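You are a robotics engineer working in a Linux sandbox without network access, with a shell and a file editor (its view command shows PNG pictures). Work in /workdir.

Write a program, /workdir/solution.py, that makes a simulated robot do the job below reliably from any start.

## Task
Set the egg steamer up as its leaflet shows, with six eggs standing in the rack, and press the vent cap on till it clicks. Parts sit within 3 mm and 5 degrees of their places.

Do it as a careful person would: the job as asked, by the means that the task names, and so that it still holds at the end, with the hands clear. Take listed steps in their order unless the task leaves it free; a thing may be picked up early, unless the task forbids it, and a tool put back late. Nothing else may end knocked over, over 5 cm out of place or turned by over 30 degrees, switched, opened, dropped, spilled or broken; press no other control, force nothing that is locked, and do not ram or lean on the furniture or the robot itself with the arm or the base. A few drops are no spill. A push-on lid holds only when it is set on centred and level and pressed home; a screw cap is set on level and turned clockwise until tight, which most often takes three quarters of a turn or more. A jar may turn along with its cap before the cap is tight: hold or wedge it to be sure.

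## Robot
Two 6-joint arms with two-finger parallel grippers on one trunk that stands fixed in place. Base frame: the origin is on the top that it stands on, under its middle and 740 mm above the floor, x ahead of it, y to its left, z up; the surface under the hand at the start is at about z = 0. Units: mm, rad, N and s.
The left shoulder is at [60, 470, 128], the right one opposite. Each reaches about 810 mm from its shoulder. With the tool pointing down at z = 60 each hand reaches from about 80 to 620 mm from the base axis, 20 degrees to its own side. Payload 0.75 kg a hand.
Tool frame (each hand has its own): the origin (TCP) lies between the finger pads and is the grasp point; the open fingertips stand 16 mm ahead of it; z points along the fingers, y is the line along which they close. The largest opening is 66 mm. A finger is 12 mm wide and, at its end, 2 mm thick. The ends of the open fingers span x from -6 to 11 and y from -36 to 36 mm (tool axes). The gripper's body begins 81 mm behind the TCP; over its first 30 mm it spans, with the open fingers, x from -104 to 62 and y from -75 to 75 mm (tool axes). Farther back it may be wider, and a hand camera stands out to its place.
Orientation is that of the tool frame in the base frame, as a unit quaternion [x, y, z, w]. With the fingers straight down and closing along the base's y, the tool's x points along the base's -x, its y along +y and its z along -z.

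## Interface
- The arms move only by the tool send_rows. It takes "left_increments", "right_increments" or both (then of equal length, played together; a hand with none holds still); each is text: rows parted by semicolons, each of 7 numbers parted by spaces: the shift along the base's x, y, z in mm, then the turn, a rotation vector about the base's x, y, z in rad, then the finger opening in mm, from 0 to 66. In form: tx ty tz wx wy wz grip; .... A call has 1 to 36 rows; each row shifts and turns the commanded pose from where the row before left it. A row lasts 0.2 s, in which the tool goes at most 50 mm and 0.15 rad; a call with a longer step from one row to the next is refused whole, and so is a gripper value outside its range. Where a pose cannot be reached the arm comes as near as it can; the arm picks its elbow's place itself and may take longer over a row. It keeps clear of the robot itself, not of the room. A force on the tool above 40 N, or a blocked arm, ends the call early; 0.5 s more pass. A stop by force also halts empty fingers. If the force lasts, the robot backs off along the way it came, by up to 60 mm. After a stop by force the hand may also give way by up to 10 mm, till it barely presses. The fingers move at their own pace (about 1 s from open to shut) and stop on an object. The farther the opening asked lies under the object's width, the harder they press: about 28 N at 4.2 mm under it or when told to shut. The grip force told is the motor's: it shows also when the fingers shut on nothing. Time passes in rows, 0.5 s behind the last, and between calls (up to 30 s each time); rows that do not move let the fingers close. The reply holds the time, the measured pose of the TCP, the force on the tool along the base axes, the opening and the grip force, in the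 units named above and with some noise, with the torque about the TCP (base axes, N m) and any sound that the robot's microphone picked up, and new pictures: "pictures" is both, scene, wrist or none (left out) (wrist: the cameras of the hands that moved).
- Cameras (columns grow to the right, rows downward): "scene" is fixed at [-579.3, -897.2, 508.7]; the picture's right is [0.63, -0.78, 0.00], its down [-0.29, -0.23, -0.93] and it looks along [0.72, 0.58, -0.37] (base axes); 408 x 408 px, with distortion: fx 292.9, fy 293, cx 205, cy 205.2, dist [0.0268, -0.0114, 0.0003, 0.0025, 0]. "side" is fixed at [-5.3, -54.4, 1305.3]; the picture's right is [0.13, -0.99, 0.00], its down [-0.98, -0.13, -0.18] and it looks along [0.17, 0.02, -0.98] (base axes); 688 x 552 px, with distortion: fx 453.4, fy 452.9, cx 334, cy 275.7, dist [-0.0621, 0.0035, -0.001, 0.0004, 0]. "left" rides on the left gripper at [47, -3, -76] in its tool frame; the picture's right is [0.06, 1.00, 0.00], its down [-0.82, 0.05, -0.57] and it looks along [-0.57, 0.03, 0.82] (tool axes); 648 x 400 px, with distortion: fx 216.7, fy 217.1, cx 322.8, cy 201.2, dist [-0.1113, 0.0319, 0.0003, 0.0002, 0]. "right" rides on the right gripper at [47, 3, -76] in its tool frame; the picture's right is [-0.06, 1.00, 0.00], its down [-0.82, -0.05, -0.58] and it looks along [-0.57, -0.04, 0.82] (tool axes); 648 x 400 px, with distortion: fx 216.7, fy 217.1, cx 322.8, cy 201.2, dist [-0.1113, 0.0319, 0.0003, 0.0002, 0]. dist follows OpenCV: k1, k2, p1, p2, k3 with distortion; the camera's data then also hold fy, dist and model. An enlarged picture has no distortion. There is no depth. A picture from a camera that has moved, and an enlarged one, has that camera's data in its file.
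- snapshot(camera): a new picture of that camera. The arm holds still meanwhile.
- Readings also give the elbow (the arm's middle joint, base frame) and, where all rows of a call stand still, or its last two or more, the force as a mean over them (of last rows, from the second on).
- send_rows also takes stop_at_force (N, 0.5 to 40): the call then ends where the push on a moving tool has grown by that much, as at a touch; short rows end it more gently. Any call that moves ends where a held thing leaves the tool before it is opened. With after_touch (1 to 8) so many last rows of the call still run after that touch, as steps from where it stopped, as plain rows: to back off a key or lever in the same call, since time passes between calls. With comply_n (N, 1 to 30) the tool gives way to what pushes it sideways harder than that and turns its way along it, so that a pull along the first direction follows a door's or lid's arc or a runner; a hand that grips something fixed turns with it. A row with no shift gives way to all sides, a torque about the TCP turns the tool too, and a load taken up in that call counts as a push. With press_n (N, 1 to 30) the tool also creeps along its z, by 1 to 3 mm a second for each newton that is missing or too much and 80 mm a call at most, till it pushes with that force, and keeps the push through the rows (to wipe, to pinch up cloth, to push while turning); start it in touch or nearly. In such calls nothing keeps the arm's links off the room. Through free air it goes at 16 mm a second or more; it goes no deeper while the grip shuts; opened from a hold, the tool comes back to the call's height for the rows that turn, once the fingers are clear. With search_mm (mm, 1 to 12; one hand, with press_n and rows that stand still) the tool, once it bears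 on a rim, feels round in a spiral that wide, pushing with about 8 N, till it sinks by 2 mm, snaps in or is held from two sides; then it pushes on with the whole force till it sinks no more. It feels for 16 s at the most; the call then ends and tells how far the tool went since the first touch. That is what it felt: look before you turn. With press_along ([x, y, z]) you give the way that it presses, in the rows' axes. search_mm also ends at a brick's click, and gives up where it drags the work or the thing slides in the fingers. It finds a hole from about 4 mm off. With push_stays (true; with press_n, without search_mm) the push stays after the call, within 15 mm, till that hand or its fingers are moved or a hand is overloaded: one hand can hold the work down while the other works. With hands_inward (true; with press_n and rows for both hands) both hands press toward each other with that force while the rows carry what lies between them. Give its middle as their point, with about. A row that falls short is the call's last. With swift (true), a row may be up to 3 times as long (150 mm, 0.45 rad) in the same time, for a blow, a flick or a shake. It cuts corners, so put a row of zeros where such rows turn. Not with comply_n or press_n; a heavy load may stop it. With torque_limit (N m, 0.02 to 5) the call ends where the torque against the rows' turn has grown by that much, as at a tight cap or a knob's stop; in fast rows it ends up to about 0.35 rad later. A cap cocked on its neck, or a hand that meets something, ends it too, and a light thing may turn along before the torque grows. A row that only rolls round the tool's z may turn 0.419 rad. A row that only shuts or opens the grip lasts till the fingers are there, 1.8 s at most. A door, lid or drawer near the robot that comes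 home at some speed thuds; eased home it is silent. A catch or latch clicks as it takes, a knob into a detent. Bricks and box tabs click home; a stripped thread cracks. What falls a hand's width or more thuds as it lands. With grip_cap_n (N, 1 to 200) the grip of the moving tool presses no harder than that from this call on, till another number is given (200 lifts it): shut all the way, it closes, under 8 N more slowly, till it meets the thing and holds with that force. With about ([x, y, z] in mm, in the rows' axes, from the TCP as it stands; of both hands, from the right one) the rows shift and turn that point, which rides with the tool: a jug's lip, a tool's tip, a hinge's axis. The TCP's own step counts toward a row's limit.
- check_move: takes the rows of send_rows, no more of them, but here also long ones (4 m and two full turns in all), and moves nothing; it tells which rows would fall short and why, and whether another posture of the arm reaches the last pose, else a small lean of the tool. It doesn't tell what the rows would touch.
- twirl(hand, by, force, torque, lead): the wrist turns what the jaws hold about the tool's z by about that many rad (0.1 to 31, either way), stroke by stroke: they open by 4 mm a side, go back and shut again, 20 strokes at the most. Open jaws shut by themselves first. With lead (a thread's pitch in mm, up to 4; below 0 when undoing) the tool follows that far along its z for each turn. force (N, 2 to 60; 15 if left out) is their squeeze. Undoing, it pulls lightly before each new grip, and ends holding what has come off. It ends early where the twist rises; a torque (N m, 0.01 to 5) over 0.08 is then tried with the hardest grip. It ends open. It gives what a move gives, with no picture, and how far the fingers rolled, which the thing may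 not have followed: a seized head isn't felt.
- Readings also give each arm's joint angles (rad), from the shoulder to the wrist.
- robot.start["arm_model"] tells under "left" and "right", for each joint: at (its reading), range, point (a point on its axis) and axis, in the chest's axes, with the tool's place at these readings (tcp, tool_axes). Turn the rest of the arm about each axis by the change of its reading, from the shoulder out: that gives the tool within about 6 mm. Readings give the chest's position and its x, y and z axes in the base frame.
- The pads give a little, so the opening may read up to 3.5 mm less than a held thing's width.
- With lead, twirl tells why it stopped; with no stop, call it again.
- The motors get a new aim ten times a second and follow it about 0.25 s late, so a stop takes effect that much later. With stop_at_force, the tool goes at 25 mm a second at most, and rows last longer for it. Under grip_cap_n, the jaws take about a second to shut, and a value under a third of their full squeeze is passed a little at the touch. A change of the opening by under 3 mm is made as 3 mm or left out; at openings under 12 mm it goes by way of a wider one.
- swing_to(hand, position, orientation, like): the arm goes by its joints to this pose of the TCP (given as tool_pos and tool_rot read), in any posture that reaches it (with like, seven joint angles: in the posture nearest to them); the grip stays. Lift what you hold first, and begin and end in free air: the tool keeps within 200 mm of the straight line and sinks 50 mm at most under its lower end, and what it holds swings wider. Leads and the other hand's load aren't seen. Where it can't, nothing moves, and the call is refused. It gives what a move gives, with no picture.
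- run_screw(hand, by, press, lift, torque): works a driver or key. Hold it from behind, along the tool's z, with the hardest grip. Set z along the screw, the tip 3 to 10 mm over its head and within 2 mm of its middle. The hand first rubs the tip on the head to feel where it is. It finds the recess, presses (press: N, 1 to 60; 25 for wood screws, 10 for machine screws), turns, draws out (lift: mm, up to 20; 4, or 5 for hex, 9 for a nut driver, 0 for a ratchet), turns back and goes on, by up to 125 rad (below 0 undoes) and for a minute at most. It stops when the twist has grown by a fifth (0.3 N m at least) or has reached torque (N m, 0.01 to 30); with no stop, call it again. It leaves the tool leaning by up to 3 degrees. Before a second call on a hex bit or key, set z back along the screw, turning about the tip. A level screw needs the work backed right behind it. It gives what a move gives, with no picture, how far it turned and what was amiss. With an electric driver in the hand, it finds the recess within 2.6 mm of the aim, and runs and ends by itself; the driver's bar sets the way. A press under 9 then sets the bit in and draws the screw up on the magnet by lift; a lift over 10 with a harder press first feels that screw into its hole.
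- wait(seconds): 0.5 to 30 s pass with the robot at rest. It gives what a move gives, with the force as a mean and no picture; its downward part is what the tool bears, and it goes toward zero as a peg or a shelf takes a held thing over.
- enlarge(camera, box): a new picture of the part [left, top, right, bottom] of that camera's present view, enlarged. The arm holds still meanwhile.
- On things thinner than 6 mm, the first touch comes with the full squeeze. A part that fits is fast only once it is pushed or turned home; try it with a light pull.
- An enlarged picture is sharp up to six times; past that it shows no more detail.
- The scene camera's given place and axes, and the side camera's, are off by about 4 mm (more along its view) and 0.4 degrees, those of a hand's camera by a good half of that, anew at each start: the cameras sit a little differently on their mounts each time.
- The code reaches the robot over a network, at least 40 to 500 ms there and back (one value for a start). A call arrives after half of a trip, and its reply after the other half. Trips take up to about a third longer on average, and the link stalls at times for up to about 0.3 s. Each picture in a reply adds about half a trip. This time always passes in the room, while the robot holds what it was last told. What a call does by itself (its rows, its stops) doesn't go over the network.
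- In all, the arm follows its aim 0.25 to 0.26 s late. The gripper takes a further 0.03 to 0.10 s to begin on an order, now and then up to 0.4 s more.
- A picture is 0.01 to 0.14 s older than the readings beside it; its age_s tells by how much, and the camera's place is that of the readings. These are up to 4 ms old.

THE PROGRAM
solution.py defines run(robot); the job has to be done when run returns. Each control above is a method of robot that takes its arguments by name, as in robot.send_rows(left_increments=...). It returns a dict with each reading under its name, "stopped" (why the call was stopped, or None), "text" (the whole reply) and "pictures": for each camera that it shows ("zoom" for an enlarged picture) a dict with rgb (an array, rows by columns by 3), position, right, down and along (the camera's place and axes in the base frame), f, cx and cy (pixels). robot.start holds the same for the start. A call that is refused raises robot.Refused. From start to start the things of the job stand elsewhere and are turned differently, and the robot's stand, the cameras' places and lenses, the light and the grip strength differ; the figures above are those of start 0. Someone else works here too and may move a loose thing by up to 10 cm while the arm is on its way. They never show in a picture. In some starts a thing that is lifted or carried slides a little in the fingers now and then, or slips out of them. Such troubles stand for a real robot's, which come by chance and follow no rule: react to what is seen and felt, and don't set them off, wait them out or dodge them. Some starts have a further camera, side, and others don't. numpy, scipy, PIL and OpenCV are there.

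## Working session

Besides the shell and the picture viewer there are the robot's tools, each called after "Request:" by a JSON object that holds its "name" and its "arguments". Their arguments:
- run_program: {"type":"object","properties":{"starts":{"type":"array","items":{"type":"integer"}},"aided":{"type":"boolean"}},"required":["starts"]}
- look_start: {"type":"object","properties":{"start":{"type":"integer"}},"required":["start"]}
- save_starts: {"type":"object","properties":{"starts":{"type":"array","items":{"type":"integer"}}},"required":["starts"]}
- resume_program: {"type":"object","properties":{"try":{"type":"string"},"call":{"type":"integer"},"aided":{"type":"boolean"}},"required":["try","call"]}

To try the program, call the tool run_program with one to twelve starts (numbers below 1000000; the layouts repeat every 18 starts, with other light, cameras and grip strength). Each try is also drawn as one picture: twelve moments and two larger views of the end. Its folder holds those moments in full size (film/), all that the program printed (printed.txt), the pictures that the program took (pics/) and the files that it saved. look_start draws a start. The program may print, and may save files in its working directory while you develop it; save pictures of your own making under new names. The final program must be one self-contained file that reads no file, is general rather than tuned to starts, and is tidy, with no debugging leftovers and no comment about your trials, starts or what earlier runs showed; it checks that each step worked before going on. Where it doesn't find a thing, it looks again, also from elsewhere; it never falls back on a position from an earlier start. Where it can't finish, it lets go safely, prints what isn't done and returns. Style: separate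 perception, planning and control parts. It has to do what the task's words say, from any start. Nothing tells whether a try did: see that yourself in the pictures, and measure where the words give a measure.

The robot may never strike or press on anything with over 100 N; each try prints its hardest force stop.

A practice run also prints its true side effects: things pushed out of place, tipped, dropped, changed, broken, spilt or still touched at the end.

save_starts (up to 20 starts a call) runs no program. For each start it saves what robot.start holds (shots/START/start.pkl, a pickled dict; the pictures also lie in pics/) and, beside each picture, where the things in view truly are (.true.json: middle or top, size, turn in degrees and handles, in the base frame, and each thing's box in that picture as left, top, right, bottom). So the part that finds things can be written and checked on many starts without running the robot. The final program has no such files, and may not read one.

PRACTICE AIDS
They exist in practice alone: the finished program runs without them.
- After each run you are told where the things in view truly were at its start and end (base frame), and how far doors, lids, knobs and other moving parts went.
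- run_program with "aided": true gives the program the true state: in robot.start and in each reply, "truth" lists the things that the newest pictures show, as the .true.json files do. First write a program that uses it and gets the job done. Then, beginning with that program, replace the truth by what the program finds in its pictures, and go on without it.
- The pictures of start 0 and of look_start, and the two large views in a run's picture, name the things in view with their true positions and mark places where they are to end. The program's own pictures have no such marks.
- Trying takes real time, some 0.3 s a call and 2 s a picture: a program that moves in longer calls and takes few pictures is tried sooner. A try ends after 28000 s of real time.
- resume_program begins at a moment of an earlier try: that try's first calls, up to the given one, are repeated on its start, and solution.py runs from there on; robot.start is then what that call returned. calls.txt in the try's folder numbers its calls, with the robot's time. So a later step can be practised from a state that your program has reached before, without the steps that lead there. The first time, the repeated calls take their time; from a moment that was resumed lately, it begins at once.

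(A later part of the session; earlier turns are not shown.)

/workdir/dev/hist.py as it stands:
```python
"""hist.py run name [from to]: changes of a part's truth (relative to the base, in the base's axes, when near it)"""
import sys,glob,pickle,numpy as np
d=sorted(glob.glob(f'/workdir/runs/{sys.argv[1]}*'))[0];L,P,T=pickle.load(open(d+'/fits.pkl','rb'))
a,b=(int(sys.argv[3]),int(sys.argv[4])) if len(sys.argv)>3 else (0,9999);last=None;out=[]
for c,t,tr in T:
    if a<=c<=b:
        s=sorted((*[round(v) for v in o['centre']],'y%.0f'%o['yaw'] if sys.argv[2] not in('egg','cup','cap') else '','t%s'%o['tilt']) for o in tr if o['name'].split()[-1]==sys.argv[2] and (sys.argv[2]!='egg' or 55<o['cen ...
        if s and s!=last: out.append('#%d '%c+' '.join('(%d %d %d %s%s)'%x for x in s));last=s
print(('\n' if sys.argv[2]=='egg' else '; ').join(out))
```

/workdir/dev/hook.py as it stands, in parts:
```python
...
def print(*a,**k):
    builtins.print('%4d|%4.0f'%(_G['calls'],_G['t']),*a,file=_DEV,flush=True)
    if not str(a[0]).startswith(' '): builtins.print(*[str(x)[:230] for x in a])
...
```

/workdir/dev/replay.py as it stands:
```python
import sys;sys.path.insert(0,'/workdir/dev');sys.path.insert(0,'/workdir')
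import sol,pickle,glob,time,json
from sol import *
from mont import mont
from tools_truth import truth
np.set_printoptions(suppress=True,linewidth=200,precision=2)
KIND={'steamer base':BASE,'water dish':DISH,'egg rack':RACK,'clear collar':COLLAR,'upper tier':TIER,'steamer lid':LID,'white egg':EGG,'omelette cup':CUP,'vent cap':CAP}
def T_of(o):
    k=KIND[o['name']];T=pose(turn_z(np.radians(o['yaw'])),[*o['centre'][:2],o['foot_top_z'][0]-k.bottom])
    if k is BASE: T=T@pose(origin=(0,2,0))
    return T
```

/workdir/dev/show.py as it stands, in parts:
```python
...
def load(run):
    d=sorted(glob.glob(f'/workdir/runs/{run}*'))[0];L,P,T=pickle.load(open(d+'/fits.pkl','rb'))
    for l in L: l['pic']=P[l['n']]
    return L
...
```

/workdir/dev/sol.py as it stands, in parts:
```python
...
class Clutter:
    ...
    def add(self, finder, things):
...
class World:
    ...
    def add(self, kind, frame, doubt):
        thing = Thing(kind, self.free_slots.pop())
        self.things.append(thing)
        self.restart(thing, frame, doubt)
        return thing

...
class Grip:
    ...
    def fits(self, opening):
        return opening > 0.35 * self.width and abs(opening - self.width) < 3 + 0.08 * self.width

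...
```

```bash
cd /workdir; grep -E "PLAN|LOW|Trying|OFF|SLIDE|ADJUST|cpu" runs/034_start11/dev.txt | sed -E 's/ +/ /g' | cut -c1-150; python dev/hist.py 034_start11 base; python - <<'E'
import pickle,glob,re,numpy as np
for d in sorted(glob.glob('/workdir/runs/03*')):
    try: M=pickle.load(open(d+'/moves.pkl','rb'))
    except: continue
    for l in open(d+'/dev.txt'):
        if 'REPLY stopped' in l:
            c=int(l.split('|')[0]);nx=[m for m in M if m['call']>c][:3]
            print(d[-12:],c,l[19:70],[(m['call'],np.round(m['err'][:3]).tolist()) for m in nx])
E
```

```text
 44| 118 PLAN water dish [188. 243. -0.] left cost 14.3 tilt 0.24 
 73| 185 PLAN egg rack [410. 229. 0.] left cost 1.9 tilt 0.00 
 93| 225 PLAN egg [ 41. 281. 27.] left cost 4.6 tilt 0.00 
 103| 243 LOW egg 0.1s len 428 stand 57 36 32 16 16 16 16 16 16 16 16 16 44 60 60 60 60 66 73 76 73 66 58
 138| 322 ADJUST egg rack [-2.1 -1.9 43. ]
 155| 361 PLAN egg [385. 392. 28.] left cost 10.3 tilt 0.20 
 166| 384 LOW egg 0.1s len 519 stand 30 30 30 27 16 16 16 16 16 16 16 16 16 16 16 44 60 60 60 60 60 60 60 64 64 64
 185| 427 PLAN egg [326. 390. 28.] left cost 7.4 tilt 0.00 
 194| 444 LOW egg 0.1s len 427 stand 31 30 30 26 16 16 16 16 16 16 16 16 16 16 39 56 60 60 60 69 73 76
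 208| 478 PLAN egg [265. 446. 28.] left cost 7.2 tilt 0.00 
 217| 495 LOW egg 0.2s len 497 stand 30 30 30 30 30 30 24 16 16 16 16 16 16 16 16 16 16 45 60 60 60 60 61 64 75
 228| 519 PLAN egg [185. -65. 61.] left cost 5.5 tilt 0.05 
 239| 542 LOW egg 0.1s len 1 stand 60 60 60 60 58
 249| 562 PLAN egg [323. 449. 28.] left cost 3.9 tilt 0.00 
 259| 581 LOW egg 0.1s len 423 stand 30 30 30 30 30 30 26 16 16 16 16 16 16 16 16 16 16 39 60 60 60 60
 260| 585 Trying again, as the left hand was stopped in row 9 (left hand): the held thing left the tool; the commanded pose is now the measured one.
 260| 585 LOW egg 0.1s len 154 stand 30 30 24 16 16 16 16 16 16 16 22
 268| 605 Trying again, as the left hand was stopped in row 7 (left hand): the held thing left the tool; the commanded pose is now the measured one.
 275| 612 PLAN egg [412. 212. 31.] left cost 3.3 tilt 0.00 
 286| 640 LOW egg 0.1s len 246 stand 16 16 16 16 16 16 16 16 26 47 60 60 60 60 58
 299| 670 OFF egg [ 0.2 -0.3 4.8] [0.3 7.8] lean 8.0 yaw 0.0
 299| 670 Trying again, as the egg is not in its place.
 300| 674 PLAN egg [232. 42. 63.] left cost 5.6 tilt 0.14 
 302| 679 Trying again, as the egg does not stand as was thought.
 303| 684 PLAN egg [233. 42. 60.] left cost 11.5 tilt 0.14 
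 305| 686 Trying again, as the egg does not stand as was thought.
 306| 692 PLAN egg [232. 42. 57.] left cost 6.6 tilt 0.04 
 315| 711 LOW egg 0.1s len 2 stand 66 66 66 66 58
 319| 722 Trying again, as the steamer is not where it was.
 319| 722 LOW egg 0.1s len 215 stand 64 60 60 60 58 43 16 16 16 16 16 16 16
 389| 876 PLAN egg [200. 250. 26.] left cost 6.2 tilt 0.00 
 399| 903 LOW egg 0.2s len 213 stand 16 16 16 16 16 16 16 34 52 60 60 60 60
 409| 922 PLAN egg [261. -34. 62.] left cost 9.0 tilt 0.02 
 420| 945 LOW egg 0.1s len 2 stand 80 80 80 80 58
 432| 970 ADJUST egg rack [ 0.2 2.2 43.5]
 449|1009 PLAN egg [500. 427. 26.] left cost 3.7 tilt 0.00 
 458|1028 LOW egg 0.2s len 466 stand 66 44 16 16 16 16 16 16 16 16 16 16 16 16 16 16 16 16 20 46 60 60 60 60
 472|1062 PLAN egg [238. -88. 61.] right cost 8.3 tilt 0.06 
 488|1102 LOW egg 0.1s len 1 stand 68 68 68 68 58
 498|1119 PLAN clear collar [ 205. -290. 0.] right cost 2.5 tilt 0.00 
 526|1176 PLAN upper tier [ 439. -239. -0.] right cost 2.0 tilt 0.00 
 545|1218 PLAN omelette cup [ 426. -397. 0.] right cost 3.3 tilt 0.00 
 554|1235 LOW omelette cup 0.2s len 499 stand 16 16 16 16 16 16 16 16 16 16 16 16 16 16 16 22 46 68 108 120 120 133 133 133 120
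 574|1266 PLAN omelette cup [ 201. -500. 0.] right cost 8.3 tilt 0.00 
 583|1286 LOW omelette cup 0.2s len 501 stand 107 118 118 118 113 72 50 16 16 16 16 16 16 16 16 16 16 32 74 115 122 122 122 122 122
 595|1314 PLAN lid [444. 13. 0.] left cost 8.1 tilt 0.15 
 598|1331 Trying again, as the lid is not where it was seen.
 602|1337 PLAN lid [466. -15. -0.] left cost 8.9 tilt 0.30 
 628|1392 PLAN vent cap [ 341. -491. -0.] right cost 5.4 tilt 0.00 
 638|1416 LOW vent cap 0.2s len 487 stand 16 18 18 18 18 16 16 16 16 16 16 16 36 40 40 54 96 132 150 154 154 154 172 180 190
 666|1476 cpu 213 t 1476 calls 666
#3 (240 -23 26 y-114t0)
/032_start11 101 stopped in row 6 (left hand): the held thing left t [(103, [0.0, -2.0, 3.0]), (104, [0.0, -1.0, 0.0]), (106, [-0.0, -3.0, 2.0])]
/032_start14 384 stopped in row 4 (left hand): the held thing left t [(386, [-0.0, -0.0, 16.0]), (388, [-2.0, 2.0, 13.0]), (389, [-1.0, 5.0, 12.0])]
/032_start16 275 stopped in row 9 (right hand): the held thing left  [(277, [3.0, 2.0, 7.0]), (278, [0.0, 1.0, 6.0]), (281, [2.0, 1.0, 5.0])]
/034_start11 260 stopped in row 9 (left hand): the held thing left t [(261, [5.0, 1.0, 4.0]), (263, [1.0, -2.0, 2.0]), (265, [2.0, -1.0, 5.0])]
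/034_start11 268 stopped in row 7 (left hand): the held thing left t [(270, [2.0, -3.0, 6.0]), (271, [2.0, -0.0, 4.0]), (276, [2.0, 0.0, 6.0])]
/034_start16 66 stopped in row 8 (left hand): the held thing left t [(68, [2.0, -1.0, 9.0]), (69, [2.0, -1.0, 8.0]), (74, [0.0, -1.0, 5.0])]
/034_start16 154 stopped in row 35 (left hand): the held thing left  [(156, [1.0, -3.0, 14.0]), (157, [-0.0, -0.0, 16.0]), (163, [1.0, 1.0, 9.0])]
```

```bash
cd /workdir; W=150 dev/lg 034_start11 217 228 | grep -v "^ *[0-9]* settle" | tail -32;  W=150 dev/lg 034_start11 256 322 | grep -v "tier\|collar\|lid"
```

```text
 222 -> base | err [-2.9 -1.8 -0.7] lean 0 tt 0 ye 0.0
 222 #222 left rack sc 0.80 wk 0.73 seen 0.25 [0 0 -0.1] [0 0 0]
 222 #222 left rack wide sc 0.80 wk 0.74 seen 0.25 [-0.1 0 -0.1] [0 0 0]
 222 -> rack | err [-6.2 0.3 0.3] lean 0 tt 0 ye 0.0
 224 #224 left egg held sc 0.73 wk 0.63 seen 0.65 [-0.2 0 -0.2] [0 0 0]
 224 #224 left egg held wide sc 0.73 wk 0.62 seen 0.66 [-0.2 0 -0.1] [-0.3 -0.3 0]
 224 -> egg | err [-6.6 0 -0.6] lean 0 tt 0 ye 0.0
 224 #224 JOINT 6 sc 0.76 wk 0.68 [-0.2 0 -0.1] [0 0 0]
 224 -> base | err [-3 -1.8 -0.7] lean 0 tt 0 ye 0.0
 224 #224 left rack sc 0.78 wk 0.72 seen 0.20 [-0.3 0 0] [0 0 0]
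 224 #224 left rack wide sc 0.80 wk 0.75 seen 0.22 [-0.6 0 0] [0.1 0 -0.3]
 224 -> rack | err [-6.3 0.3 0.3] lean 0 tt 0 ye 0.0
 224 misfit egg [0.5 -0.5] [0.2 0.5 2]
 225 fingers (49,) 49.0 0.0
 228 #228 JOINT 7 sc 0.85 wk 0.81 [0 -0.2 0.1] [0 0 0]
 228 -> base | err [-3 -1.8 -0.7] lean 0 tt 0 ye -0.0
 228 #228 left base sc 0.85 wk 0.81 seen 0.40 [0 -0.1 0] [0 0 0]
 228 #228 left base wide sc 0.85 wk 0.81 seen 0.40 [0 -0.1 0] [0 0 0]
 228 -> base | err [-3 -1.8 -0.7] lean 0 tt 0 ye -0.0
 228 #228 left rack sc 0.83 wk 0.77 seen 0.43 [0 0 -0.2] [0 0 0]
 228 #228 left rack wide sc 0.83 wk 0.77 seen 0.42 [0 0 -0.2] [0 0 0]
 228 -> rack | err [-6.3 0.3 0.3] lean 0 tt 0 ye 0.0
 228 #228 left egg sc 0.98 wk 0.93 seen 1.00 [0.1 0 0.3] [0.2 -0.2 0]
 228 -> egg | err [-6.7 0.1 1] lean 1 tt 0 ye 0.0
 228 #228 left egg sc 0.94 wk 0.89 seen 1.00 [0 0 0.3] [-0.3 -0.1 0]
 228 -> egg | err [-7 1.6 1] lean 3 tt 1 ye 0.0
 228 #228 left egg sc 0.92 wk 0.87 seen 1.00 [-0.2 0.1 2] [0.4 0 0]
 228 -> egg | err [-7 0.7 0.3] lean 0 tt 0 ye 0.0
 228 #228 left egg sc 0.96 wk 0.91 seen 0.84 [0 0 0.2] [-0.2 0.2 0]
 228 -> egg | err [-6 0.7 0.7] lean 3 tt 4 ye 0.0
 228 SEATED egg [0.1 0.2 1.9] [0.2 2] lean 0.4 yaw 0.0
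 228 PLAN egg [185 -65 61] left cost 5.5 tilt 0.05 
 256 settle 1.2/1.5 calls 2 [-0.4 -0.5 0.7] [-0.1 -0.1 0.3] F [-0.2, -0.1, 2.4]
 257 fingers (0, 12) 42.0 11.0
 259 #259 left egg held sc 0.88 wk 0.73 seen 0.69 [-0.4 0.3 -0.2] [-0.1 0.1 0]
 259 #259 left egg held wide sc 0.89 wk 0.74 seen 0.70 [-0.2 0.4 -1] [-1.5 2.5 0]
 259 -> egg | err [-5.6 0.3 -1.8] lean 0 tt 0 ye 0.0
 259 LOW egg 0.1s len 423 stand 30 30 30 30 30 30 26 16 16 16 16 16 16 16 16 16 16 39 60 60 60 60
 260 REPLY stopped in row 9 (left hand): the held thing left the tool; the commanded pose is now the measured one {'stopped in row 9 (left hand)': 'th
 260 Trying again, as the left hand was stopped in row 9 (left hand): the held thing left the tool; the commanded pose is now the measured one.
 260 LOW egg 0.1s len 154 stand 30 30 24 16 16 16 16 16 16 16 22
 262 #262 left egg held sc 0.26 wk 0.15 seen 0.62 [0.3 0 0] [0 0 0]
 262 #262 left egg held wide sc 0.74 wk 0.64 seen 0.66 [6 -6.7 -15.8] [1.8 1.7 0]
 262 -> egg | err [-8.4 1.3 1] lean 2 tt 7 ye 0.0
 264 #264 left egg held sc 0.79 wk 0.67 seen 0.68 [1.5 -1.2 -1.6] [0.5 0 0]
 264 #264 left egg held wide sc 0.97 wk 0.90 seen 0.69 [2.4 -1.7 -3.1] [2.4 0.6 0.1]
 264 -> egg | err [-5.9 1.1 -0.5] lean 2 tt 3 ye 0.0
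 268 REPLY stopped in row 7 (left hand): the held thing left the tool; the commanded pose is now the measured one {'stopped in row 7 (left hand)': 'th
 268 Trying again, as the left hand was stopped in row 7 (left hand): the held thing left the tool; the commanded pose is now the measured one.
 269 fingers (49,) 48.7 0.1
 272 #272 JOINT 6 sc 0.65 wk 0.58 [0 0.1 -0.2] [0 -0.1 0]
 272 -> rack | err [-6.2 0.7 0.4] lean 0 tt 0 ye 0.0
 272 #272 left rack sc 0.76 wk 0.72 seen 0.57 [-0.2 -0.2 -0.8] [0.2 -0.1 0]
 272 -> rack | err [-6.3 0.5 0.3] lean 0 tt 0 ye 0.0
 275 sighting #273 egg 0.77 [412 212 26] lean 0 | err [-4.7 -0.1 -10] lean 0 tt 22 ye 0.0
 275 sighting #274 egg 0.47 [408 216 59] lean 0 | err [-9.2 3.6 23.2] lean 0 tt 22 ye 0.0
 275 sighting #275 egg 0.37 [679 7 59] lean 0 | err [261.9 -205.3 23.2] lean 0 tt 22 ye 0.0
 275 #273 left egg sc 0.81 wk 0.75 seen 1.00 [0 0 5.5] [-0.1 -0.2 0]
 275 -> egg | err [-4.8 -0.1 -4.7] lean 0 tt 22 ye 0.0
 275 PLAN egg [412 212 31] left cost 3.3 tilt 0.00 
 277 #277 left egg wide sc 0.61 wk 0.54 seen 1.00 [-0.9 0.5 4.3] [0 -0.5 0]
 277 #277 left egg wide sc 0.37 wk 0.23 seen 1.00 [3.9 -1.5 0.7] [0.9 1.2 -12.1]
 277 #277 left egg wide sc 0.48 wk 0.28 seen 1.00 [1.5 3.6 2.7] [11.1 -6.5 2]
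 277 #277 left egg wide sc 0.44 wk 0.28 seen 1.00 [1 3.2 0.6] [5 -1.7 14.9]
 277 #277 left egg wide sc 0.38 wk 0.23 seen 1.00 [1.2 -1.6 -0.3] [0.7 13.4 24.3]
 277 #277 left egg wide sc 0.54 wk 0.29 seen 1.00 [-0.2 -0.6 0.4] [-0.9 5.3 6.7]
 277 #277 left egg wide sc 0.43 wk 0.27 seen 1.00 [0.4 -1.6 0.3] [1.9 7.1 -28.2]
 277 #277 left egg sc 0.60 wk 0.45 seen 1.00 [0 -0.2 0.8] [-0.1 -0.1 0]
 277 #277 left egg wide sc 0.62 wk 0.48 seen 1.00 [-0.7 0.5 3.8] [-0.2 -0.9 0]
 277 -> egg | err [-4.8 -0.2 -4] lean 0 tt 22 ye 0.0
 278 fingers (60,) 59.8 0.1
 280 #280 left egg sc 0.50 wk 0.38 seen 1.00 [-0.1 0.3 -0.1] [-0.1 -0.2 0]
 280 #280 left egg wide sc 0.55 wk 0.50 seen 1.00 [-2.4 0.9 4.3] [-0.4 -0.7 0]
 280 -> egg | err [-4.9 0.1 -4.1] lean 1 tt 22 ye 0.0
 283 settle 1.2/1.5 calls 3 [0 -0.2 1.4] [0 -0.2 0.1] F [0.2, -0.7, 3.1]
 284 fingers (0, 12) 42.0 11.3
 286 #286 left egg held sc 0.56 wk 0.39 seen 0.68 [0.8 0.6 -2.1] [-0.2 -0.3 0]
 286 #286 left egg held wide sc 0.93 wk 0.83 seen 0.64 [-3.1 1 4.5] [-0.4 4.2 0]
 286 -> egg | err [-7.8 0.6 1] lean 4 tt 22 ye 0.0
 286 LOW egg 0.1s len 246 stand 16 16 16 16 16 16 16 16 26 47 60 60 60 60 58
 288 #288 left egg held sc 0.47 wk 0.43 seen 0.68 [1.2 -2.5 -2.5] [-10 -3.6 0.3]
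 288 #288 left egg held wide sc 0.78 wk 0.69 seen 0.69 [0.2 -1.5 0.5] [-19.7 -4.2 -1.7]
 288 -> egg | err [-7.2 1.5 1.2] lean 20 tt 24 ye 0.0
 288 #288 JOINT 7 sc 0.62 wk 0.55 [0.4 0.3 -1.3] [0.1 -0.1 0]
 288 -> base | err [-3 -1.7 -0.7] lean 0 tt 0 ye 0.0
 288 #288 left base sc 0.61 wk 0.55 seen 0.23 [0.1 0.2 -0.3] [0.1 0 0]
 288 #288 left base wide sc 0.62 wk 0.55 seen 0.23 [0.1 0.2 -0.3] [0.1 0 0]
 288 -> base | err [-3 -1.7 -0.7] lean 0 tt 0 ye 0.0
 290 #290 left egg held sc 0.74 wk 0.58 seen 0.64 [0.1 -0.3 -2.2] [2.2 1.3 0.5]
 290 #290 left egg held wide sc 0.77 wk 0.52 seen 0.64 [0.1 -0.4 -2.3] [0.2 1 0.1]
 290 -> egg | err [-6.6 1.3 0] lean 2 tt 12 ye 0.0
 290 #290 JOINT 7 sc 0.74 wk 0.66 [0.2 0.4 -0.2] [-0.1 -0.1 0]
 290 -> base | err [-3 -1.7 -0.7] lean 0 tt 0 ye 0.0
 290 #290 left base sc 0.90 wk 0.84 seen 0.21 [0 0.3 0.3] [0 0 0]
 290 -> base | err [-3 -1.7 -0.7] lean 0 tt 0 ye 0.0
 294 settle 0.5/1.3 calls 4 [0.5 0.5 -0.3] [-0.1 -0.1 0] F [1.6, -2.5, 4.3]
 295 #295 left egg held sc 0.78 wk 0.69 seen 0.67 [0 0 -0.3] [-0.3 0.5 0.2]
 295 #295 left egg held wide sc 0.86 wk 0.74 seen 0.64 [-0.1 0.3 -0.3] [3.1 1.9 0.6]
 295 -> egg | err [-7.1 0.8 0.1] lean 1 tt 11 ye 0.0
 295 #295 JOINT 7 sc 0.69 wk 0.61 [0 0.2 -0.5] [0 -0.1 0]
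 295 -> base | err [-3 -1.6 -0.7] lean 0 tt 0 ye 0.0
 295 #295 left base sc 0.89 wk 0.84 seen 0.19 [0 0 0] [0 0 0]
 295 -> base | err [-3 -1.6 -0.7] lean 0 tt 0 ye 0.0
 295 misfit egg [0.7 -0.2] [-0.2 0.7 2.1]
 296 fingers (49,) 48.5 0.1
 299 #299 JOINT 8 sc 0.86 wk 0.82 [-0.5 -0.1 0] [0 0.1 0]
 299 -> base | err [-3 -1.6 -0.7] lean 0 tt 0 ye 0.0
 299 #299 left base sc 0.85 wk 0.81 seen 0.40 [-0.2 0 0] [0 0 0]
 299 #299 left base wide sc 0.85 wk 0.81 seen 0.40 [-0.2 -0.1 0] [0 0 -0.1]
 299 -> base | err [-3 -1.6 -0.7] lean 0 tt 0 ye -0.0
 299 #299 left rack sc 0.84 wk 0.78 seen 0.34 [-0.2 0 -0.2] [0 0 0]
 299 #299 left rack wide sc 0.84 wk 0.78 seen 0.34 [-0.2 0 -0.2] [0 0 0]
 299 -> rack | err [-6.4 0.6 0.3] lean 0 tt 0 ye -0.0
 299 #299 left egg sc 0.98 wk 0.94 seen 1.00 [-0.1 -0.1 0.1] [-0.2 0 0]
 299 -> egg | err [-6.7 0.4 1.1] lean 1 tt 0 ye 0.0
 299 #299 left egg sc 0.95 wk 0.91 seen 1.00 [0 0.1 0.2] [-0.2 -0.1 0]
 299 -> egg | err [-7.1 1 2.3] lean 3 tt 0 ye 0.0
 299 #299 left egg sc 0.95 wk 0.91 seen 1.00 [-0.1 0.1 0.4] [-0.2 -0.3 0]
 299 -> egg | err [-7.2 1.1 1.3] lean 1 tt 0 ye 0.0
 299 #299 left egg sc 0.96 wk 0.92 seen 0.83 [0.1 0 0.4] [-0.6 0 0]
 299 -> egg | err [-5.7 1 0.4] lean 2 tt 2 ye 0.0
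 299 #299 left egg sc 0.68 wk 0.55 seen 0.70 [0.2 0.1 0.7] [0.1 0.9 0]
 299 #299 left egg wide sc 0.96 wk 0.90 seen 0.67 [0.3 0.1 4.8] [-6.6 4.6 -0.4]
 299 -> egg | err [-6.4 -0.4 3.9] lean 8 tt 12 ye 0.0
 299 OFF egg [0.2 -0.3 4.8] [0.3 7.8] lean 8.0 yaw 0.0
 299 Trying again, as the egg is not in its place.
 300 PLAN egg [232 42 63] left cost 5.6 tilt 0.14 
 302 #302 left egg wide sc 0.72 wk 0.63 seen 1.00 [0.3 -0.2 -6.9] [-0.7 0.6 0]
 302 #302 left egg wide sc 0.98 wk 0.94 seen 1.00 [0.1 -0.2 0.6] [-4.4 -59.8 22.4]
 302 #302 left egg wide sc 0.98 wk 0.94 seen 1.00 [0.2 -0.5 0.3] [43.4 -25.2 -2.2]
 302 #302 left egg wide sc 0.50 wk 0.32 seen 1.00 [-0.6 4.5 3.3] [2 -1.2 -14.8]
 302 #302 left egg wide sc 0.98 wk 0.94 seen 1.00 [0.6 0.5 1.9] [1.5 -57.2 23.3]
 302 #302 left egg wide sc 0.98 wk 0.93 seen 1.00 [0.5 0 0.9] [44.9 -25.4 -1.8]
 302 #302 left egg wide sc 0.57 wk 0.25 seen 1.00 [-0.8 9.8 1.1] [5.2 -3.6 -8.6]
 302 #302 left egg sc 0.99 wk 0.94 seen 1.00 [0.2 0.2 0.4] [5.2 -3.1 -0.1]
 302 -> egg | err [-5.5 0.1 0.5] lean 31 tt 12 ye 0.0
 302 Trying again, as the egg does not stand as was thought.
 303 PLAN egg [233 42 60] left cost 11.5 tilt 0.14 
 305 #305 left egg wide sc 0.90 wk 0.86 seen 1.00 [-0.3 0.7 -4] [-4.2 4.3 2.4]
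 305 #305 left egg wide sc 0.42 wk 0.27 seen 1.00 [-7.2 2.7 0] [-2 -19.9 0.2]
 305 #305 left egg wide sc 0.98 wk 0.94 seen 1.00 [-0.6 0 2] [41.8 -22.3 0.5]
 305 #305 left egg wide sc 0.35 wk 0.21 seen 1.00 [-2.1 5 0.6] [-1.3 -2.3 -5.3]
 305 #305 left egg wide sc 0.47 wk 0.31 seen 1.00 [-3.6 1.1 -0.1] [0.1 -17.6 1.5]
 305 #305 left egg wide sc 0.98 wk 0.94 seen 1.00 [-0.2 0.6 2.4] [45.2 -23.9 2.3]
 305 #305 left egg wide sc 0.53 wk 0.24 seen 1.00 [-3.1 9.8 0.3] [-3.2 -1.7 1.4]
 305 #305 left egg sc 0.71 wk 0.63 seen 1.00 [-0.2 -0.3 -5.6] [-0.4 0.3 0]
 305 #305 left egg wide sc 0.78 wk 0.72 seen 1.00 [-0.1 -0.3 -5.1] [-1.7 1.4 0]
 305 -> egg | err [-6.5 -0.4 -2.2] lean 2 tt 12 ye 0.0
 305 Trying again, as the egg does not stand as was thought.
 306 PLAN egg [232 42 57] left cost 6.6 tilt 0.04 
 308 #308 left egg wide sc 0.76 wk 0.67 seen 1.00 [-0.3 0.2 5.3] [-1.4 1.2 0]
 308 #308 left egg wide sc 0.43 wk 0.22 seen 1.00 [-6 6.6 1.7] [1.8 0.9 -7.1]
 308 #308 left egg wide sc 0.89 wk 0.81 seen 1.00 [0.6 1.4 5.8] [-38.7 22.6 -9.4]
 308 #308 left egg wide sc 0.53 wk 0.20 seen 1.00 [-2.6 2.6 0.2] [-6.2 -2.6 14.8]
 308 #308 left egg wide sc 0.42 wk 0.33 seen 1.00 [0.8 3.4 0.5] [5.6 17.3 29.9]
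 308 #308 left egg wide sc 0.54 wk 0.51 seen 1.00 [1.7 2.4 2.8] [-22.2 18.8 -9.7]
 308 #308 left egg wide sc 0.44 wk 0.15 seen 1.00 [-5.9 6.6 0.1] [-9.3 -4.1 4.8]
 308 #308 left egg sc 0.80 wk 0.65 seen 1.00 [-0.2 0.4 3.4] [-2.6 2.1 -0.1]
 308 #308 left egg wide sc 0.87 wk 0.80 seen 1.00 [-0.3 0.3 4.4] [-2.6 2.3 -0.1]
 308 -> egg | err [-6.6 0 2] lean 6 tt 12 ye 0.0
 309 fingers (60,) 59.8 0.1
 311 #311 left egg sc 0.90 wk 0.86 seen 1.00 [0.1 -0.1 -0.6] [-1.3 1.3 -0.2]
 311 -> egg | err [-6.4 0 1.4] lean 7 tt 12 ye 0.0
 312 settle 1.2/1.5 calls 1 [-0.6 -0.4 -1.4] [0 0 -0.1] F [0.9, -1.2, 3.5]
 313 fingers (0, 12) 40.8 10.8
 315 #315 left egg held sc 0.84 wk 0.74 seen 0.67 [-0.8 0.7 -0.8] [-0.2 0.1 0]
 315 #315 left egg held wide sc 0.90 wk 0.84 seen 0.69 [-0.6 1 -2.8] [-5.1 4.7 0]
 315 -> egg | err [-6.8 -0.4 0.7] lean 7 tt 11 ye 0.0
 315 LOW egg 0.1s len 2 stand 66 66 66 66 58
 317 #317 left egg held sc 0.80 wk 0.71 seen 0.65 [0.6 -1.5 0.8] [0.2 0 0]
 317 #317 left egg held wide sc 0.87 wk 0.81 seen 0.67 [0.8 -2.1 -0.6] [5.7 1.9 0]
 317 -> egg | err [-6.4 1.2 0.9] lean 0 tt 5 ye 0.0
 317 #317 JOINT 7 sc 0.42 wk 0.37 [0 1.6 -1.7] [0.1 0.2 0.1]
 317 #317 JOINT 7 sc 0.52 wk 0.45 [-0.3 2.1 -1.5] [0.1 0 0.9]
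 317 -> base | err [-3 -1.6 -0.7] lean 0 tt 0 ye 0.0
 317 #317 left base sc 0.58 wk 0.52 seen 0.22 [0.4 -0.3 0.3] [0 0 0]
 317 #317 left base wide sc 0.62 wk 0.54 seen 0.22 [0.6 -0.3 0.1] [0 0 0]
 317 -> base | err [-3 -1.6 -0.7] lean 0 tt 0 ye 0.0
 319 #319 left egg held sc 0.76 wk 0.65 seen 0.66 [0 -0.2 0.2] [0.2 0 0]
 319 #319 left egg held wide sc 0.78 wk 0.65 seen 0.67 [0.2 -0.7 -1.2] [5.4 1.9 0]
 319 -> egg | err [-7.2 1.8 1.2] lean 0 tt 5 ye 0.0
 319 #319 JOINT 7 sc 0.29 wk 0.25 [0.1 0.1 -0.1] [0 0 0]
 319 #319 JOINT 7 sc 0.39 wk 0.37 [-0.6 5.1 -0.3] [0 0 -0.4]
 319 Trying again, as the is not where it was.
 319 LOW egg 0.1s len 215 stand 64 60 60 60 58 43 16 16 16 16 16 16 16
 321 #321 left egg held sc 0.87 wk 0.76 seen 0.65 [0.5 -0.3 -0.5] [0.1 0.1 0]
 321 #321 left egg held wide sc 0.95 wk 0.87 seen 0.67 [0.9 -0.6 -1.7] [2.9 2.9 0]
 321 -> egg | err [-5.8 0 -1.4] lean 4 tt 2 ye 0.0
```

```bash
cd /workdir; W=1500 python dev/show.py 034_start11 259 262 264 273 277 319 -n; python - <<'E'
import pickle,numpy as np
L,P,T=pickle.load(open('/workdir/runs/034_start11/fits.pkl','rb'))
for c,t,tr in T:
    if c in (259,262,264,273,277):
        print(c,t,[(o['centre'],o['tilt']) for o in tr if o['name'] in('white egg',) and o['centre'][1]>150])
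for l in L:
    if l['n'] in (259,262,264) and l['held']: print(l['n'],l['opening'],l['tool'][:3,3].round(1),l['tool'][:3,2].round(2),(np.linalg.inv(l['tool'])@l['T'])[:3,3].round(1))
E
```

```text
259 581.3 [([323.0, 447.0, 51.0], 0), ([509.0, 428.0, 28.0], 0)]
262 591.2 [([419.0, 218.0, 38.0], 7), ([509.0, 428.0, 28.0], 0)]
264 593.9 [([409.0, 220.0, 44.0], 3), ([509.0, 428.0, 28.0], 0)]
273 612.5 [([417.0, 212.0, 38.0], 22), ([509.0, 428.0, 28.0], 0)]
277 622.5 [([417.0, 212.0, 38.0], 22), ([509.0, 428.0, 28.0], 0)]
259 42.0 [319.6 448.3  54.6] [-0.01  0.   -1.  ] [2.4 0.2 7.9]
259 42.0 [319.6 448.3  54.6] [-0.01  0.   -1.  ] [2.2 0.2 8.6]
262 36.2 [406.2 224.3  60.2] [ 0.   -0.01 -1.  ] [2.2 0.4 7.9]
262 36.2 [406.2 224.3  60.2] [ 0.   -0.01 -1.  ] [-6.3 -0.2 23.8]
264 35.3 [395.6 228.5  67.5] [ 0.03 -0.04 -1.  ] [-8.1  0.  25.4]
264 35.3 [395.6 228.5  67.5] [ 0.03 -0.04 -1.  ] [-9.1  0.3 27. ]
```

View /workdir/tmp/m0.png

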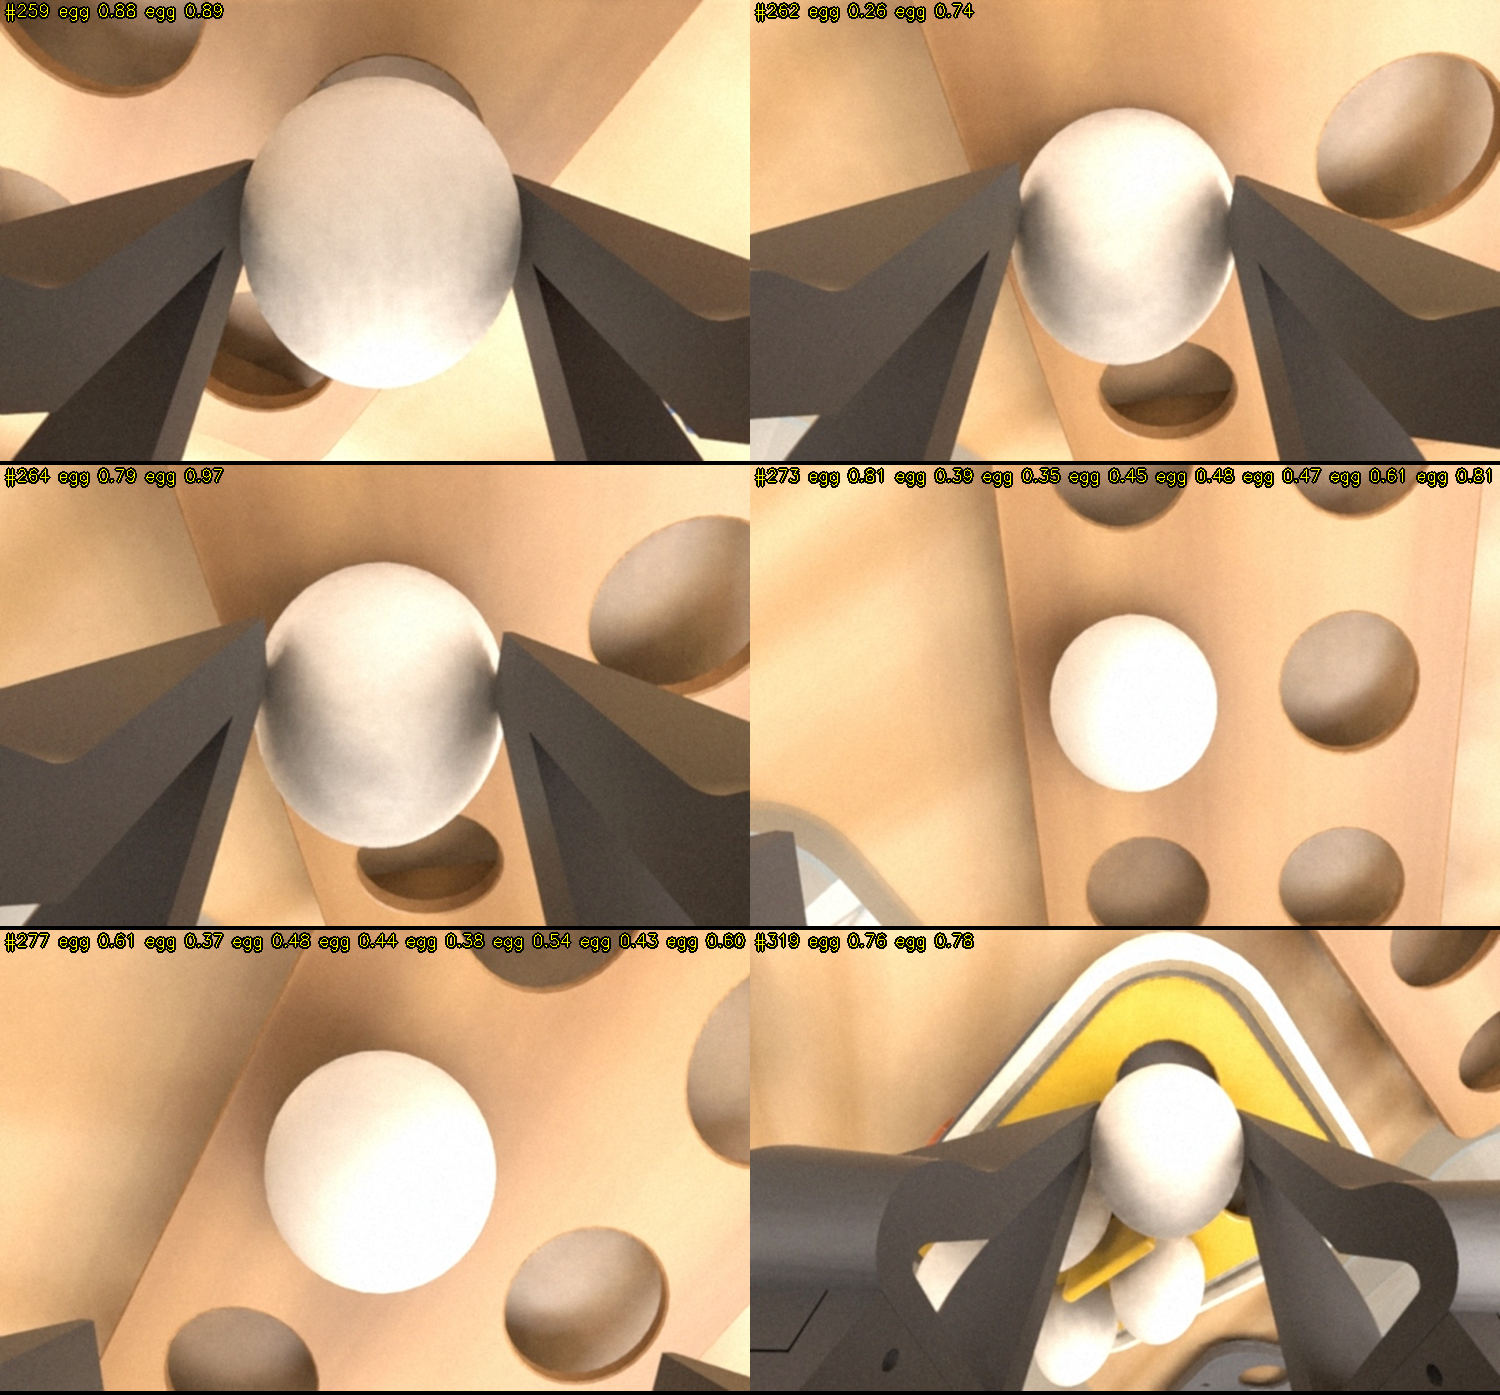

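```bash
cd /workdir; ls runs/034_start11/film; python - <<'E'
import pickle,numpy as np
L,P,T=pickle.load(open('/workdir/runs/034_start11/fits.pkl','rb'))
names=sorted({o['name'] for c,t,tr in T for o in tr});print(names)
last=None
for c,t,tr in T:
    s=[(o['name'],o['centre'],o.get('yaw')) for o in tr if 'stand' in o['name'] or 'tray' in o['name'] or 'holder' in o['name']]
    if s and s!=last: print(c,s);last=s
E
```

```text
00_0s.png
01_62s.png
02_110s.png
03_165s.png
04_235s.png
05_334s.png
06_511s.png
07_702s.png
08_922s.png
09_1087s.png
10_1275s.png
11_1476s.png
['clear collar', 'egg rack', 'funnel', 'omelette cup', 'small gear', 'steamer base', 'steamer leaflet', 'steamer lid', 'upper tier', 'vent cap', 'water dish', 'whipper bowl', 'white egg', 'wooden egg stand', 'yolk strainer']
18 [('wooden egg stand', [330.0, 417.0, 11.0], 2.0)]
166 [('wooden egg stand', [329.0, 417.0, 11.0], 2.0)]
194 [('wooden egg stand', [327.0, 418.0, 11.0], 2.0)]
217 [('wooden egg stand', [325.0, 418.0, 11.0], 2.0)]
259 [('wooden egg stand', [323.0, 419.0, 11.0], 2.0)]
262 [('wooden egg stand', [433.0, 243.0, 11.0], -31.0)]
264 [('wooden egg stand', [428.0, 243.0, 11.0], -32.0)]
272 [('wooden egg stand', [433.0, 235.0, 11.0], -30.0)]
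286 [('wooden egg stand', [432.0, 236.0, 11.0], -30.0)]
288 [('wooden egg stand', [312.0, 155.0, 11.0], -18.0)]
401 [('wooden egg stand', [333.0, 135.0, 11.0], -10.0)]
461 [('wooden egg stand', [316.0, 126.0, 11.0], -24.0)]
```

View /workdir/runs/034_start11/film.png

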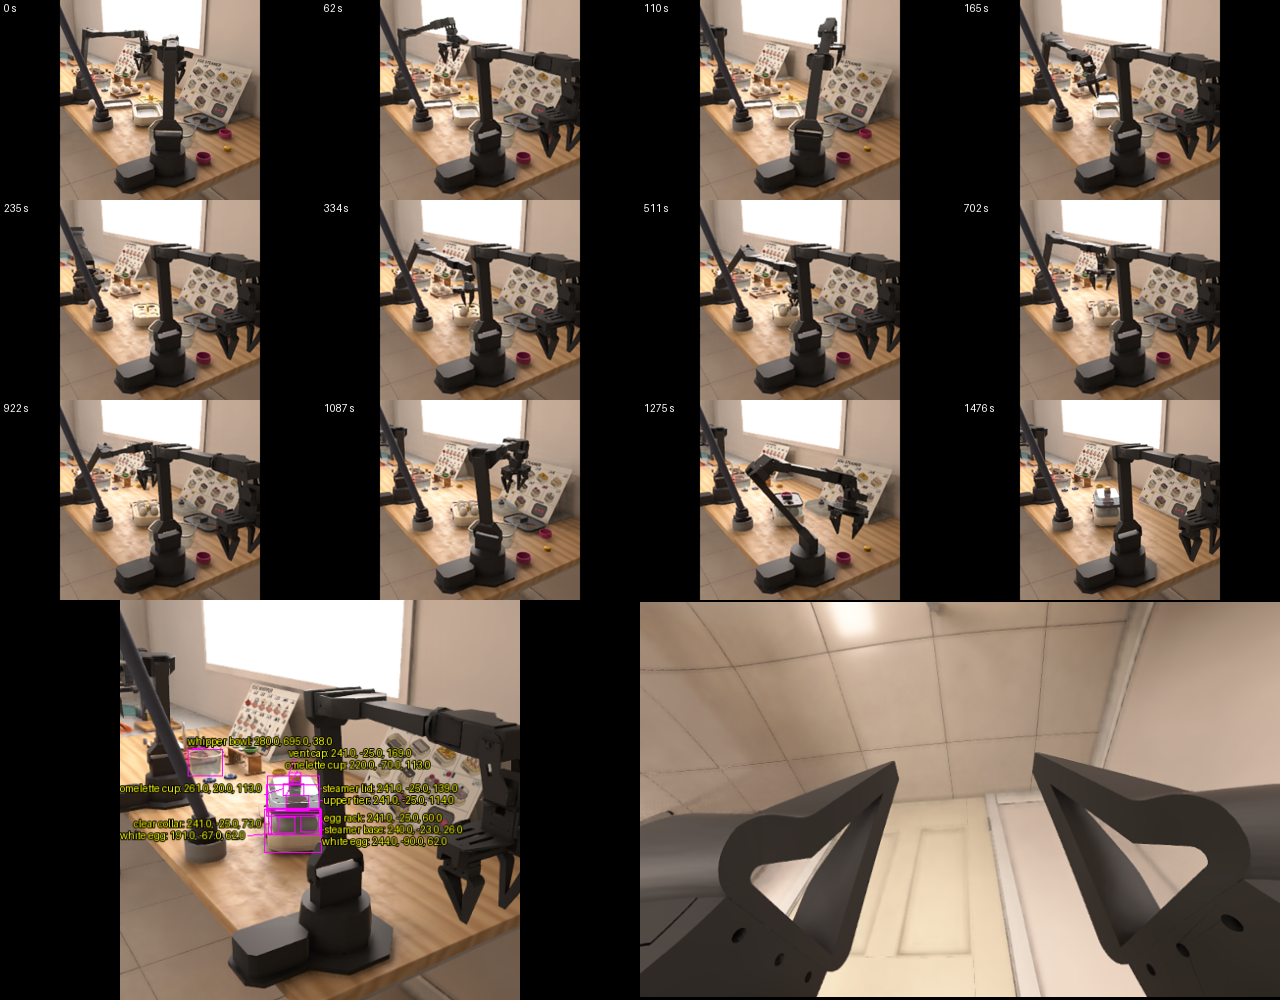

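```bash
cd /workdir; cat > dev/slides.py <<'E'
"""slides.py prefix...: true movement of held parts relative to the tool between pictures"""
import sys,glob,pickle,numpy as np
N={'egg':'white egg','lid':'steamer lid'}
for pre in sys.argv[1:]:
  for d in sorted(glob.glob(f'/workdir/runs/{pre}*')):
    try: L,P,T=pickle.load(open(d+'/fits.pkl','rb'))
    except Exception: continue
    last=None;out=[];seen=set()
    for l in L:
        if not l['held']:
            if l['known'] and last and l['kind']==last[0] and not any(m['held'] and m['n']==l['n'] for m in L): last=None
            continue
        if l['n'] in seen: continue
        seen.add(l['n'])
        tr=[o for o in P[l['n']]['truth'] if o['name']==N.get(l['kind'],l['kind'])]
        if not tr: continue
        o=min(tr,key=lambda o:np.linalg.norm(np.array(o['centre'])-l['T0'][:3,3]))
        z=o['centre'][2]-l['tool'][2,3];loc=np.linalg.inv(l['tool'])@l['T0']
        off=np.array(o['centre'])-l['T0'][:3,3]
        if last and last[0]==l['kind'] and l['n']-last[1]<8:
            dz=off[2]-last[2][2]
            if abs(dz)>3 or np.hypot(*(off-last[2])[:2])>5: out.append('%s#%d d%s op %.0f>%.0f'%(l['kind'].split()[-1],l['n'],np.round(off-last[2]).astype(int).tolist(),last[3],l['opening']))
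        fits=[m for m in L if m['n']==l['n'] and m['held'] and m['T'] is not None]
        best=max(fits,key=lambda m:m['score'])['T'] if fits else l['T0']
        last=(l['kind'],l['n'],np.array(o['centre'])-best[:3,3],l['opening'])
    print(d.split('/')[-1],'; '.join(out))
E
python dev/slides.py 029 031 032 033 034 | cut -c1-700
```

```text
029_start1 
029_start13 egg#235 d[-3, 6, 2] op 42>41
029_start2 
029_start4 dish#36 d[-1, 1, -3] op 2>2
031_start4 
031_start6 
031_start8 
031_start9 
032_start11 egg#277 d[0, 2, -3] op 42>42
032_start12 
032_start14 
032_start15 
032_start16 tier#415 d[-1, 0, -3] op 5>5
032_start17 dish#35 d[-1, -2, -6] op 1>1
033_start12 
034_start10 
034_start11 egg#106 d[0, 0, 7] op 41>39; egg#262 d[9, -8, -19] op 42>36; collar#516 d[-3, -4, -2] op 2>2; collar#520 d[-3, -5, -1] op 2>2; lid#613 d[1, -1, -6] op 33>32
034_start16 
```

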